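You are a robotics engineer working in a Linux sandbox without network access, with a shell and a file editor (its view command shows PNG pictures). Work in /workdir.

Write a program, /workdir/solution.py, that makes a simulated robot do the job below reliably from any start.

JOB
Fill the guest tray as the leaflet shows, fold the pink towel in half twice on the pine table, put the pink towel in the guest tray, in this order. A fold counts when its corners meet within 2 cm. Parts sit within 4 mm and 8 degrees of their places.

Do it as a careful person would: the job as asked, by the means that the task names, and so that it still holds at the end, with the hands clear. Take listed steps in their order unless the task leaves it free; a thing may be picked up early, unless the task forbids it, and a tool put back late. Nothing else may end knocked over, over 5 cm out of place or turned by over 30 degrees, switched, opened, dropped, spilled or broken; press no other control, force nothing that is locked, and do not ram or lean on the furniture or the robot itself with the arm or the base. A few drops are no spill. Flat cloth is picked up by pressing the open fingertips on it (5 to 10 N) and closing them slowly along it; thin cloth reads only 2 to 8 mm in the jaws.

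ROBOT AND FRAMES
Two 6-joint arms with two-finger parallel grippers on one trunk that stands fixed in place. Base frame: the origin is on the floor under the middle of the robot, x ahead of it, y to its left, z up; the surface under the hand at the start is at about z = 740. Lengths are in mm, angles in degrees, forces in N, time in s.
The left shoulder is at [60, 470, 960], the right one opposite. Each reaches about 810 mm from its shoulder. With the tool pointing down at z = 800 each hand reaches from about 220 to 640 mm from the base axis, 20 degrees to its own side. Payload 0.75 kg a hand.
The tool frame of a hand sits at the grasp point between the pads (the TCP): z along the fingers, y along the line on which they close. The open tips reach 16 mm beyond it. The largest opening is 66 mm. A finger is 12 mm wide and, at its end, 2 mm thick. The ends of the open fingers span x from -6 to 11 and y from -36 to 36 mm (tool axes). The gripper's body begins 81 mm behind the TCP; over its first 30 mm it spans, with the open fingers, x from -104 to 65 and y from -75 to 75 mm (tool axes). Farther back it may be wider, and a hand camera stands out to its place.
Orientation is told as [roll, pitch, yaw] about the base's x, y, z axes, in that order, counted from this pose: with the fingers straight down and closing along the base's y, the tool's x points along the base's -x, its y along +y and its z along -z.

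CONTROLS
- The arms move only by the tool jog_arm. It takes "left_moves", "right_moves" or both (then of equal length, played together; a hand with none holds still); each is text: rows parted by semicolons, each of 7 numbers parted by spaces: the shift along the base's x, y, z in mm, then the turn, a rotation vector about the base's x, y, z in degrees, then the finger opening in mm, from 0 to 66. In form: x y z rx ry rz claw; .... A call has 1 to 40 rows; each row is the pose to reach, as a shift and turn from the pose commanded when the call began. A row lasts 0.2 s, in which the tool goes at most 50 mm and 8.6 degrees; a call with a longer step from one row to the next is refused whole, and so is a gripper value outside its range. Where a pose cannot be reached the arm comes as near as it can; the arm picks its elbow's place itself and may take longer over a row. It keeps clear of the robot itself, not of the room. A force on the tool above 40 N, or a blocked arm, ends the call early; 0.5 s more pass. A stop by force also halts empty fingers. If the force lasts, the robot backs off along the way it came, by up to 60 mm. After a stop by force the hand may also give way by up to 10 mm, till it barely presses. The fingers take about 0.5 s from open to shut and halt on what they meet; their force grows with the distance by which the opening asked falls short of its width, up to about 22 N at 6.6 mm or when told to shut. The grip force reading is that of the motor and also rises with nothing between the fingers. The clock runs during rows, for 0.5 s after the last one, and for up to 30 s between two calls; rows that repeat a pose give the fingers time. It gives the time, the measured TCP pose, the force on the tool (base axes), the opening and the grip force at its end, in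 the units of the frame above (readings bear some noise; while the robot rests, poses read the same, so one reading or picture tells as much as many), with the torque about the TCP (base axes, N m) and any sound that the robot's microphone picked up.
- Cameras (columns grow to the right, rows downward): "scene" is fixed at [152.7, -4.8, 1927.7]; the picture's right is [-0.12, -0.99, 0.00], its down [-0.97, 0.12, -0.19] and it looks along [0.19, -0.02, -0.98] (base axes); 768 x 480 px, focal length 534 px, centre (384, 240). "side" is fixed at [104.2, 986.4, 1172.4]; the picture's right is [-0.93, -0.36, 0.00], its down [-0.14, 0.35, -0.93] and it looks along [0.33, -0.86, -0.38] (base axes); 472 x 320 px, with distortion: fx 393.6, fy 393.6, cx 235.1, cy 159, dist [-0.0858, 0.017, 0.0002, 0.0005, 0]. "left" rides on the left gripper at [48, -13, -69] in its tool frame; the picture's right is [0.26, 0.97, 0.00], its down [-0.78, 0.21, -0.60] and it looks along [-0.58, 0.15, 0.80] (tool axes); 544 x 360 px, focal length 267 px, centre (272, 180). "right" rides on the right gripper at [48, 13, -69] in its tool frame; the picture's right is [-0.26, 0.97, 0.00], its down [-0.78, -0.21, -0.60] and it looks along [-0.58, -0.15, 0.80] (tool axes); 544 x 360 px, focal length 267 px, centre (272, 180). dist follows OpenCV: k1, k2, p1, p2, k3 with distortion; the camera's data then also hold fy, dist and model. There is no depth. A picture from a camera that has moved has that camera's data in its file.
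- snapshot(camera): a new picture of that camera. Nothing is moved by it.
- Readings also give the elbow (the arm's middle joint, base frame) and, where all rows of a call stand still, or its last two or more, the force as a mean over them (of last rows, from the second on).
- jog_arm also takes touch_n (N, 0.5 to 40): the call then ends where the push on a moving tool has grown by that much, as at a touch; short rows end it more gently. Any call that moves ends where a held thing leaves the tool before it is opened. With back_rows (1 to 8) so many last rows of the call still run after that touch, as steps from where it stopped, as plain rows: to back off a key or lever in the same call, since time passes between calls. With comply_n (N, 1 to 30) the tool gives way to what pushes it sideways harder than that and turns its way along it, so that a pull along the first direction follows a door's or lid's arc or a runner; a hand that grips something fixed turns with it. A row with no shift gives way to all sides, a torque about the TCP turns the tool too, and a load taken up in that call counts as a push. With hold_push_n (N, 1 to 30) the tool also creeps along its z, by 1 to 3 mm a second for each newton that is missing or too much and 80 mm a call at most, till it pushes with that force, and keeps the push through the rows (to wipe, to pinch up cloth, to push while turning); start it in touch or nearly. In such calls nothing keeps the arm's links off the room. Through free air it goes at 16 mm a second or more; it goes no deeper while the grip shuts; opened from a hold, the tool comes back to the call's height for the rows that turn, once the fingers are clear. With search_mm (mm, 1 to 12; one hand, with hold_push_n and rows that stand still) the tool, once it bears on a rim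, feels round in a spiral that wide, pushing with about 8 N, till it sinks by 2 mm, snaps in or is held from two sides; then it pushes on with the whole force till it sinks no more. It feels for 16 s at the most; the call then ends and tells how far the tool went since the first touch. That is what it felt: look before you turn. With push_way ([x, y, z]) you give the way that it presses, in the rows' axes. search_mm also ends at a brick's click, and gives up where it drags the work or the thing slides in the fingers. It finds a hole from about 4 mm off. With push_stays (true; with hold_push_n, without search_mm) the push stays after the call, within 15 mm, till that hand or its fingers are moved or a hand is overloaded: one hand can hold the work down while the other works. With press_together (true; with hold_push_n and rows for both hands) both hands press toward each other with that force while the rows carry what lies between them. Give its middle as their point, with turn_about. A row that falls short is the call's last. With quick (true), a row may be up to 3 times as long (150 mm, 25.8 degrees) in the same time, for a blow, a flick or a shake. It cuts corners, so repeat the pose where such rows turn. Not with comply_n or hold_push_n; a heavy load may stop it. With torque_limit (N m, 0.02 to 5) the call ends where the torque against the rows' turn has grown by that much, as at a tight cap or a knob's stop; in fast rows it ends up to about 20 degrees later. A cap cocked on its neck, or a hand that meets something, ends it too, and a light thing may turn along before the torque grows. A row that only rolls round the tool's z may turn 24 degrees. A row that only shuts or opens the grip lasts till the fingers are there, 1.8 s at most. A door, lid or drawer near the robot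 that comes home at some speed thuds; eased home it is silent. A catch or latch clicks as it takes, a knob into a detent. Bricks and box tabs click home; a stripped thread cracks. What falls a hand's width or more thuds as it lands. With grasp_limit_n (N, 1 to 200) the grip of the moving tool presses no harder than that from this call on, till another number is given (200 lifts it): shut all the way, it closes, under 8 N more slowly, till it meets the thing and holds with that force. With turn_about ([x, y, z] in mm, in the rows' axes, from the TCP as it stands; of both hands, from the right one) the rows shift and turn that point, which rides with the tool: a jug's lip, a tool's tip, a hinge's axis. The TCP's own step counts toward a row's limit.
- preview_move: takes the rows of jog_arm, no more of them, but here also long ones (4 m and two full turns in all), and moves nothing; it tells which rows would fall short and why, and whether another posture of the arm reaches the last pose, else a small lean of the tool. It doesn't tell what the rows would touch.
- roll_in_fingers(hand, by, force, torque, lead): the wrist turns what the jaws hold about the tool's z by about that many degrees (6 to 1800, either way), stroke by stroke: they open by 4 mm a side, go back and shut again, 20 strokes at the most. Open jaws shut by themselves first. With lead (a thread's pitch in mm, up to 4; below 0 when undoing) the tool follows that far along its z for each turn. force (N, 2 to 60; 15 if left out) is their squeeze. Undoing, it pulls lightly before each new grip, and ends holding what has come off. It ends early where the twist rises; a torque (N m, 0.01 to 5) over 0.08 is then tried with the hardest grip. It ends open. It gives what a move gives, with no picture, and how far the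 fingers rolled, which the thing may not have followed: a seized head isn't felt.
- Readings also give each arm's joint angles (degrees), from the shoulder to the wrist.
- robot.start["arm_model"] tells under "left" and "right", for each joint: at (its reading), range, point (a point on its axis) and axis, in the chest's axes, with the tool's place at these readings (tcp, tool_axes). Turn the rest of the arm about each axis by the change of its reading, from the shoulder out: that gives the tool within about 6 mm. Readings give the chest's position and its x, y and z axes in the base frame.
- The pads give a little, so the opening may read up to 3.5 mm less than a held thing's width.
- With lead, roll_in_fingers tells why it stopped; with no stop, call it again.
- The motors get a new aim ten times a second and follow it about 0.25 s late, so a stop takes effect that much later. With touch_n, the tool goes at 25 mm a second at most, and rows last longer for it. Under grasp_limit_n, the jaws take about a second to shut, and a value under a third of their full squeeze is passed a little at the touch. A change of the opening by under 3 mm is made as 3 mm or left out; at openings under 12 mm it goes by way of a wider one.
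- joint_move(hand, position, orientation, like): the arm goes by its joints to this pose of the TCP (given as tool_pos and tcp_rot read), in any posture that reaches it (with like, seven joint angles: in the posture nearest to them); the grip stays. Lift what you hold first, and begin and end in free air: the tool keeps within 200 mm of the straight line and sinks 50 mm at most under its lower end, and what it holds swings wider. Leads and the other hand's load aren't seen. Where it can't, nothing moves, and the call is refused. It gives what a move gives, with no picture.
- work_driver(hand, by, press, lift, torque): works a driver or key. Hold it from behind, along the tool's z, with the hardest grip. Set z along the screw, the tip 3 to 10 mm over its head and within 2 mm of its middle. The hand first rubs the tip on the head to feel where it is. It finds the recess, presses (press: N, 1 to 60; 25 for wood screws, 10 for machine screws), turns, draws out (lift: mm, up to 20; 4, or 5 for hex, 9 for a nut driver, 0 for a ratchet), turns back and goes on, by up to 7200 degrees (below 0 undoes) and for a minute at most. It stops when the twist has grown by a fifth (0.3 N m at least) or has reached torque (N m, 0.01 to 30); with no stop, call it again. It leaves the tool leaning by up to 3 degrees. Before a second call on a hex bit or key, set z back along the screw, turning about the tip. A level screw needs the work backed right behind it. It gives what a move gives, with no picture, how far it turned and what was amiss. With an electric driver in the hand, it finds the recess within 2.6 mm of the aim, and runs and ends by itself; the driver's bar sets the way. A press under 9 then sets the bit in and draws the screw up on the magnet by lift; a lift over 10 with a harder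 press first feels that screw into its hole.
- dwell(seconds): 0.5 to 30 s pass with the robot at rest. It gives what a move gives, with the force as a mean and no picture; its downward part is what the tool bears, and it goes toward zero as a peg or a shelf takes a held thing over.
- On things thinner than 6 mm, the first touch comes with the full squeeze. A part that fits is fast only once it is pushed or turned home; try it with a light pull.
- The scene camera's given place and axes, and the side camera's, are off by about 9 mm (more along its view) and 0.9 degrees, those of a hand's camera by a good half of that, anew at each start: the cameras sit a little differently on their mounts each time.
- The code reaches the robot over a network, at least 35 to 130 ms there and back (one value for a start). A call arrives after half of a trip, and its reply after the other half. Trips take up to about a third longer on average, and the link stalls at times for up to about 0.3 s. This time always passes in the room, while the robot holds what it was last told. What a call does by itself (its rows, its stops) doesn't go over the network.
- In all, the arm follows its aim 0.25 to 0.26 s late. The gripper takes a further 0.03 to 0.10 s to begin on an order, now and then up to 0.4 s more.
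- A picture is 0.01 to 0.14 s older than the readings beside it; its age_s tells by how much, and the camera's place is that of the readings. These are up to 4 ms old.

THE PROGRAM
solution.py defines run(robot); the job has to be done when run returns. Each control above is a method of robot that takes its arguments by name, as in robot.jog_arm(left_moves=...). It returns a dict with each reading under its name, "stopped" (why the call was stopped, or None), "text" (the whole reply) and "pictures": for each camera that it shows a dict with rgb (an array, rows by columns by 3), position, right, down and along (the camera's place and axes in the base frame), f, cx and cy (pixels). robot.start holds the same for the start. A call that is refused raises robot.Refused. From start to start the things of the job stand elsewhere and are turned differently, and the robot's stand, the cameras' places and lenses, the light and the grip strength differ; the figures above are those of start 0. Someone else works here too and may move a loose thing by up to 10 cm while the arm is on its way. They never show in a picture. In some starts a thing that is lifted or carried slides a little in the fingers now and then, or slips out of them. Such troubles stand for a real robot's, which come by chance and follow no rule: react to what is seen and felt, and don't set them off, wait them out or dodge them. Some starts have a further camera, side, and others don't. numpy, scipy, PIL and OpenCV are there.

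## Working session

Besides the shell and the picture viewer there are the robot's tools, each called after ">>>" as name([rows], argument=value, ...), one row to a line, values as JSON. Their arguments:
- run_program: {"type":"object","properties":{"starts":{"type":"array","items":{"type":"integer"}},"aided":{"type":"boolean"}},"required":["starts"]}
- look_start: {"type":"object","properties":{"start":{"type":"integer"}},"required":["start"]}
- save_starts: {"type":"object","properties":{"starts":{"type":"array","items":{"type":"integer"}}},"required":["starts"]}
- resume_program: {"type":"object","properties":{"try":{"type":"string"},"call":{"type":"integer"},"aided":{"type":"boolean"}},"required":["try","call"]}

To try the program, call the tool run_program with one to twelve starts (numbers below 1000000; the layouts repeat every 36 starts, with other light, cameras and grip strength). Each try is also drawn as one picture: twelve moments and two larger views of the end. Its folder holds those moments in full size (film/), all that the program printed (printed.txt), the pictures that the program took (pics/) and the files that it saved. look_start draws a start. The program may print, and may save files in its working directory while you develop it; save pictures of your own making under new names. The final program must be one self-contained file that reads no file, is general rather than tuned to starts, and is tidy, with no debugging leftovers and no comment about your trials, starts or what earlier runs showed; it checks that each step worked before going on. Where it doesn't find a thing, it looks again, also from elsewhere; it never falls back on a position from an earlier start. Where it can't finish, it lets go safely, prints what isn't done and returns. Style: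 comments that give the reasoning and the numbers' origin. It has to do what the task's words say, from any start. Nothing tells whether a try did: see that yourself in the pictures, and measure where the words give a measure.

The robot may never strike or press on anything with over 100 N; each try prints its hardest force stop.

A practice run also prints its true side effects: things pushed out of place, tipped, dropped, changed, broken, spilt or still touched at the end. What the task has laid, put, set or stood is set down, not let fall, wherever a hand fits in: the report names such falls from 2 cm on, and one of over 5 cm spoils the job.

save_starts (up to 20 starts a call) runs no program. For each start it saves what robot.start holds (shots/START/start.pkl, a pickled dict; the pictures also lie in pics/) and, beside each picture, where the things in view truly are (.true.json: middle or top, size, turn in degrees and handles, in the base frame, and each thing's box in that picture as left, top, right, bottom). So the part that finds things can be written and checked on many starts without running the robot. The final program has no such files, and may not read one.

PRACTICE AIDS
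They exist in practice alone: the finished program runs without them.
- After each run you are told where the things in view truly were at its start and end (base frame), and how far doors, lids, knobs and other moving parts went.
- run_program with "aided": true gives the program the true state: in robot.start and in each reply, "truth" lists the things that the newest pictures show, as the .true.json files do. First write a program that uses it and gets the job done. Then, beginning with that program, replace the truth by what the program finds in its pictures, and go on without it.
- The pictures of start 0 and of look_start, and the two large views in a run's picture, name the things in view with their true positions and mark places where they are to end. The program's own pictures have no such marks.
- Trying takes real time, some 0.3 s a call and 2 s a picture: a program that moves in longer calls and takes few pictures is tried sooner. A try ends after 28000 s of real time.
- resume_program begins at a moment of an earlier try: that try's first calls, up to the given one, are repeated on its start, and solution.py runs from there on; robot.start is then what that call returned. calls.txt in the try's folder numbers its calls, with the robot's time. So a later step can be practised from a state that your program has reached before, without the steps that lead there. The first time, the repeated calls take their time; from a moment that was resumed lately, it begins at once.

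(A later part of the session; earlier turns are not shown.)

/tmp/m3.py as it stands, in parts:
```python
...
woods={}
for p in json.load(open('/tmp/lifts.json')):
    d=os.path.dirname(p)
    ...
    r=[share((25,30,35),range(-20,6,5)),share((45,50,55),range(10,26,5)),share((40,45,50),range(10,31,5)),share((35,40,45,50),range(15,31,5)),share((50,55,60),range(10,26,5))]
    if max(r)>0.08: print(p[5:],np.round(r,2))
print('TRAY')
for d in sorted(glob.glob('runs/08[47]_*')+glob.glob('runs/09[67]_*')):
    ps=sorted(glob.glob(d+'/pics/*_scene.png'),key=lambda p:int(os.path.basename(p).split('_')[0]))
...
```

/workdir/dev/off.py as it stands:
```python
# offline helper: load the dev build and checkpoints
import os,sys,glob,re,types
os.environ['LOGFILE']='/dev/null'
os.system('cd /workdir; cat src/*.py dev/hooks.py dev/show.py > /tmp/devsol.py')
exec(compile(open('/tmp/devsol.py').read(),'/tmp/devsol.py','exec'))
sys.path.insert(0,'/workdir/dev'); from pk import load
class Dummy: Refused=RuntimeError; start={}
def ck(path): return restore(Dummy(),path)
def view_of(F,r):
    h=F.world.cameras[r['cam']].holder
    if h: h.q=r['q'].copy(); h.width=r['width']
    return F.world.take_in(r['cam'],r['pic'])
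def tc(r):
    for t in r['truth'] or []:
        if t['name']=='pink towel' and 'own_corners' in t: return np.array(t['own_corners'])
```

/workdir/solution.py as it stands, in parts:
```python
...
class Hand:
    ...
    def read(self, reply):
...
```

View /workdir/runs/098_start400/film.png

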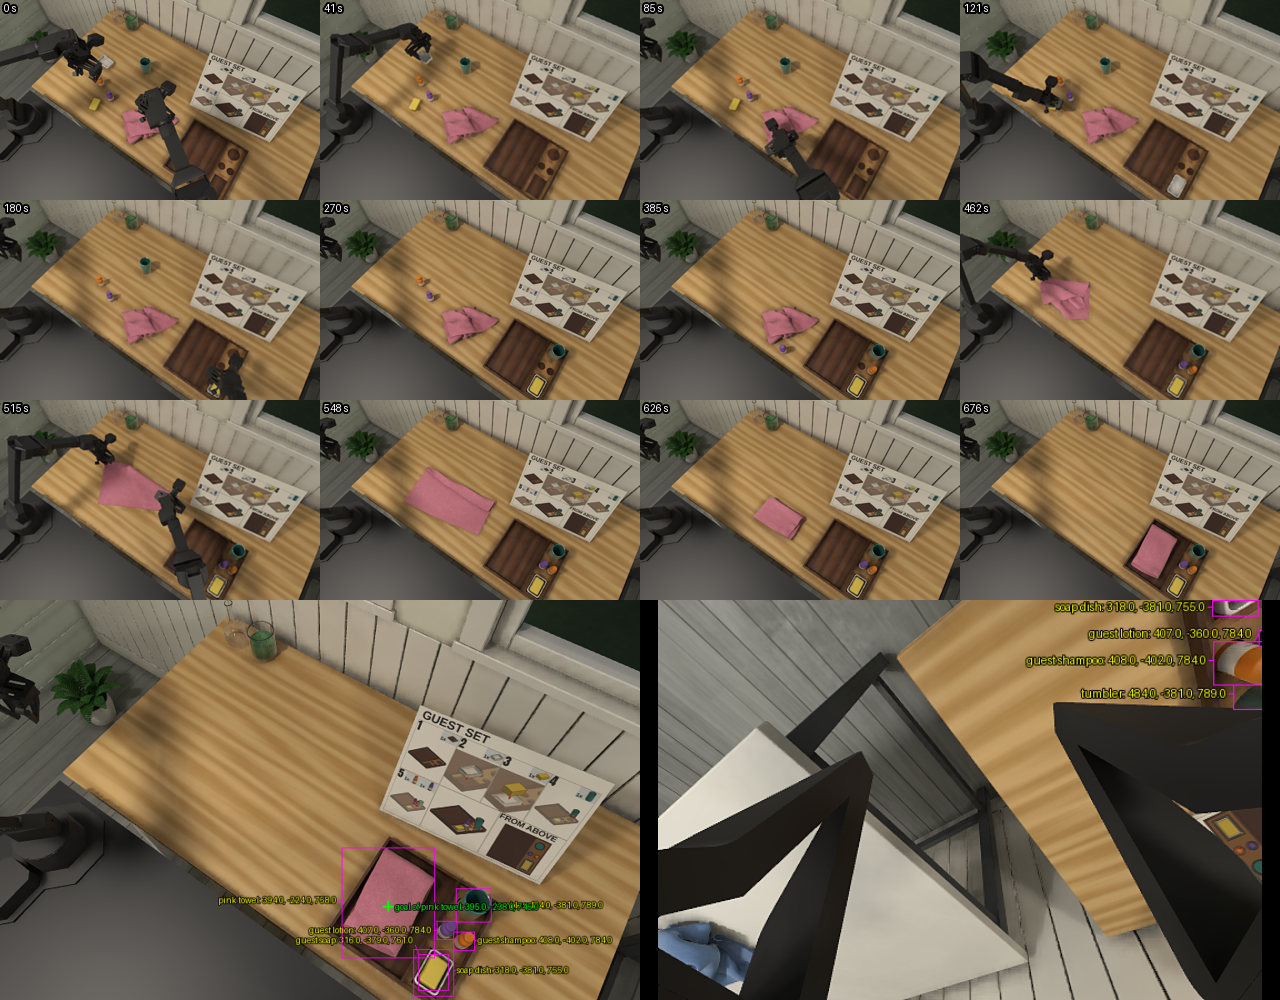

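```bash
cd /workdir; cp solution.py dev/final_C_bounded.py; cp dev/final_C.py solution.py; cat runs/098_start400/printed.txt; ls runs/098_start400/pics | grep png | sort -n | tail -7
```

```text
Done: the tray is filled, and the folded towel lies in it.
451_left.png
462_scene.png
464_right.png
470_right.png
481_scene.png
483_right.png
485_scene.png
```

```bash
cd /workdir; python3 -m py_compile solution.py && python3 dev/names.py; n=$(wc -c < solution.py); cmp -n $n solution.py runs/098_start400/solution.py && echo "final file = tried file without the appended bound"; grep -nE "Practice|open\(|pickle|truth|#D|\blog\('|_time" solution.py; tail -4 solution.py; grep -nE "^(PLACES|SLOTS|POCKETS|SEATS|TOWEL_BAY|TRAY_HALF)" -A4 solution.py | head -30
python3 - <<'E'
import json
s=open('/tmp/m3.py').read()
json.dump(['runs/098_start400/pics/470_right.png'],open('/tmp/lifts.json','w'))
exec(s.replace("if max(r)>0.08: ","").replace("glob.glob('runs/08[47]_*')+glob.glob('runs/09[67]_*')","glob.glob('runs/098_*')"))
E
```

```text
undefined set()
unused {'_', 'run', '__init__'}
final file = tried file without the appended bound
                table.park()
            print("Not done: %s (%s)." % (undone, failure))
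            return
    print("Done: the tray is filled, and the folded towel lies in it.")
417:TRAY_HALF = np.array([140.0, 146.0])
418:POCKETS = {"soap dish": ((-78.0, -95.9), (44.4, 30.1, 0.5)), "tumbler": ((89.8, -95.9), (28.5,)),
419-           "guest shampoo": ((11.9, -117.5), (16.5,)), "guest lotion": ((11.9, -74.4), (16.5,))}
420-# The two compartments inside the walls: the middle of each one's floor, and its half sizes.
421-BOARD = (np.array([0.0, -95.5, BOARD_Z]), np.array([131.5, 42.0]))
422:TOWEL_BAY = (np.array([0.0, 47.0, POCKET_Z]), np.array([133.0, 92.0]))
423-
424-SHAPES = {
425-    "guest tray": [Piece("dark", [ring(z, *TRAY_HALF, 0.5) for z in (0, TRAY_HEIGHT)])]
426-    + [Piece("dark", [ring(BOARD_Z, *size) + [*middle, 0]]) for middle, size in POCKETS.values()],
098_start400/pics/470_right.png [0. 0. 0. 0. 0.]
TRAY
runs/098_start400 area 1.04 hull 0.981 rect 0.941 sides 230 141 dent 3.7
```

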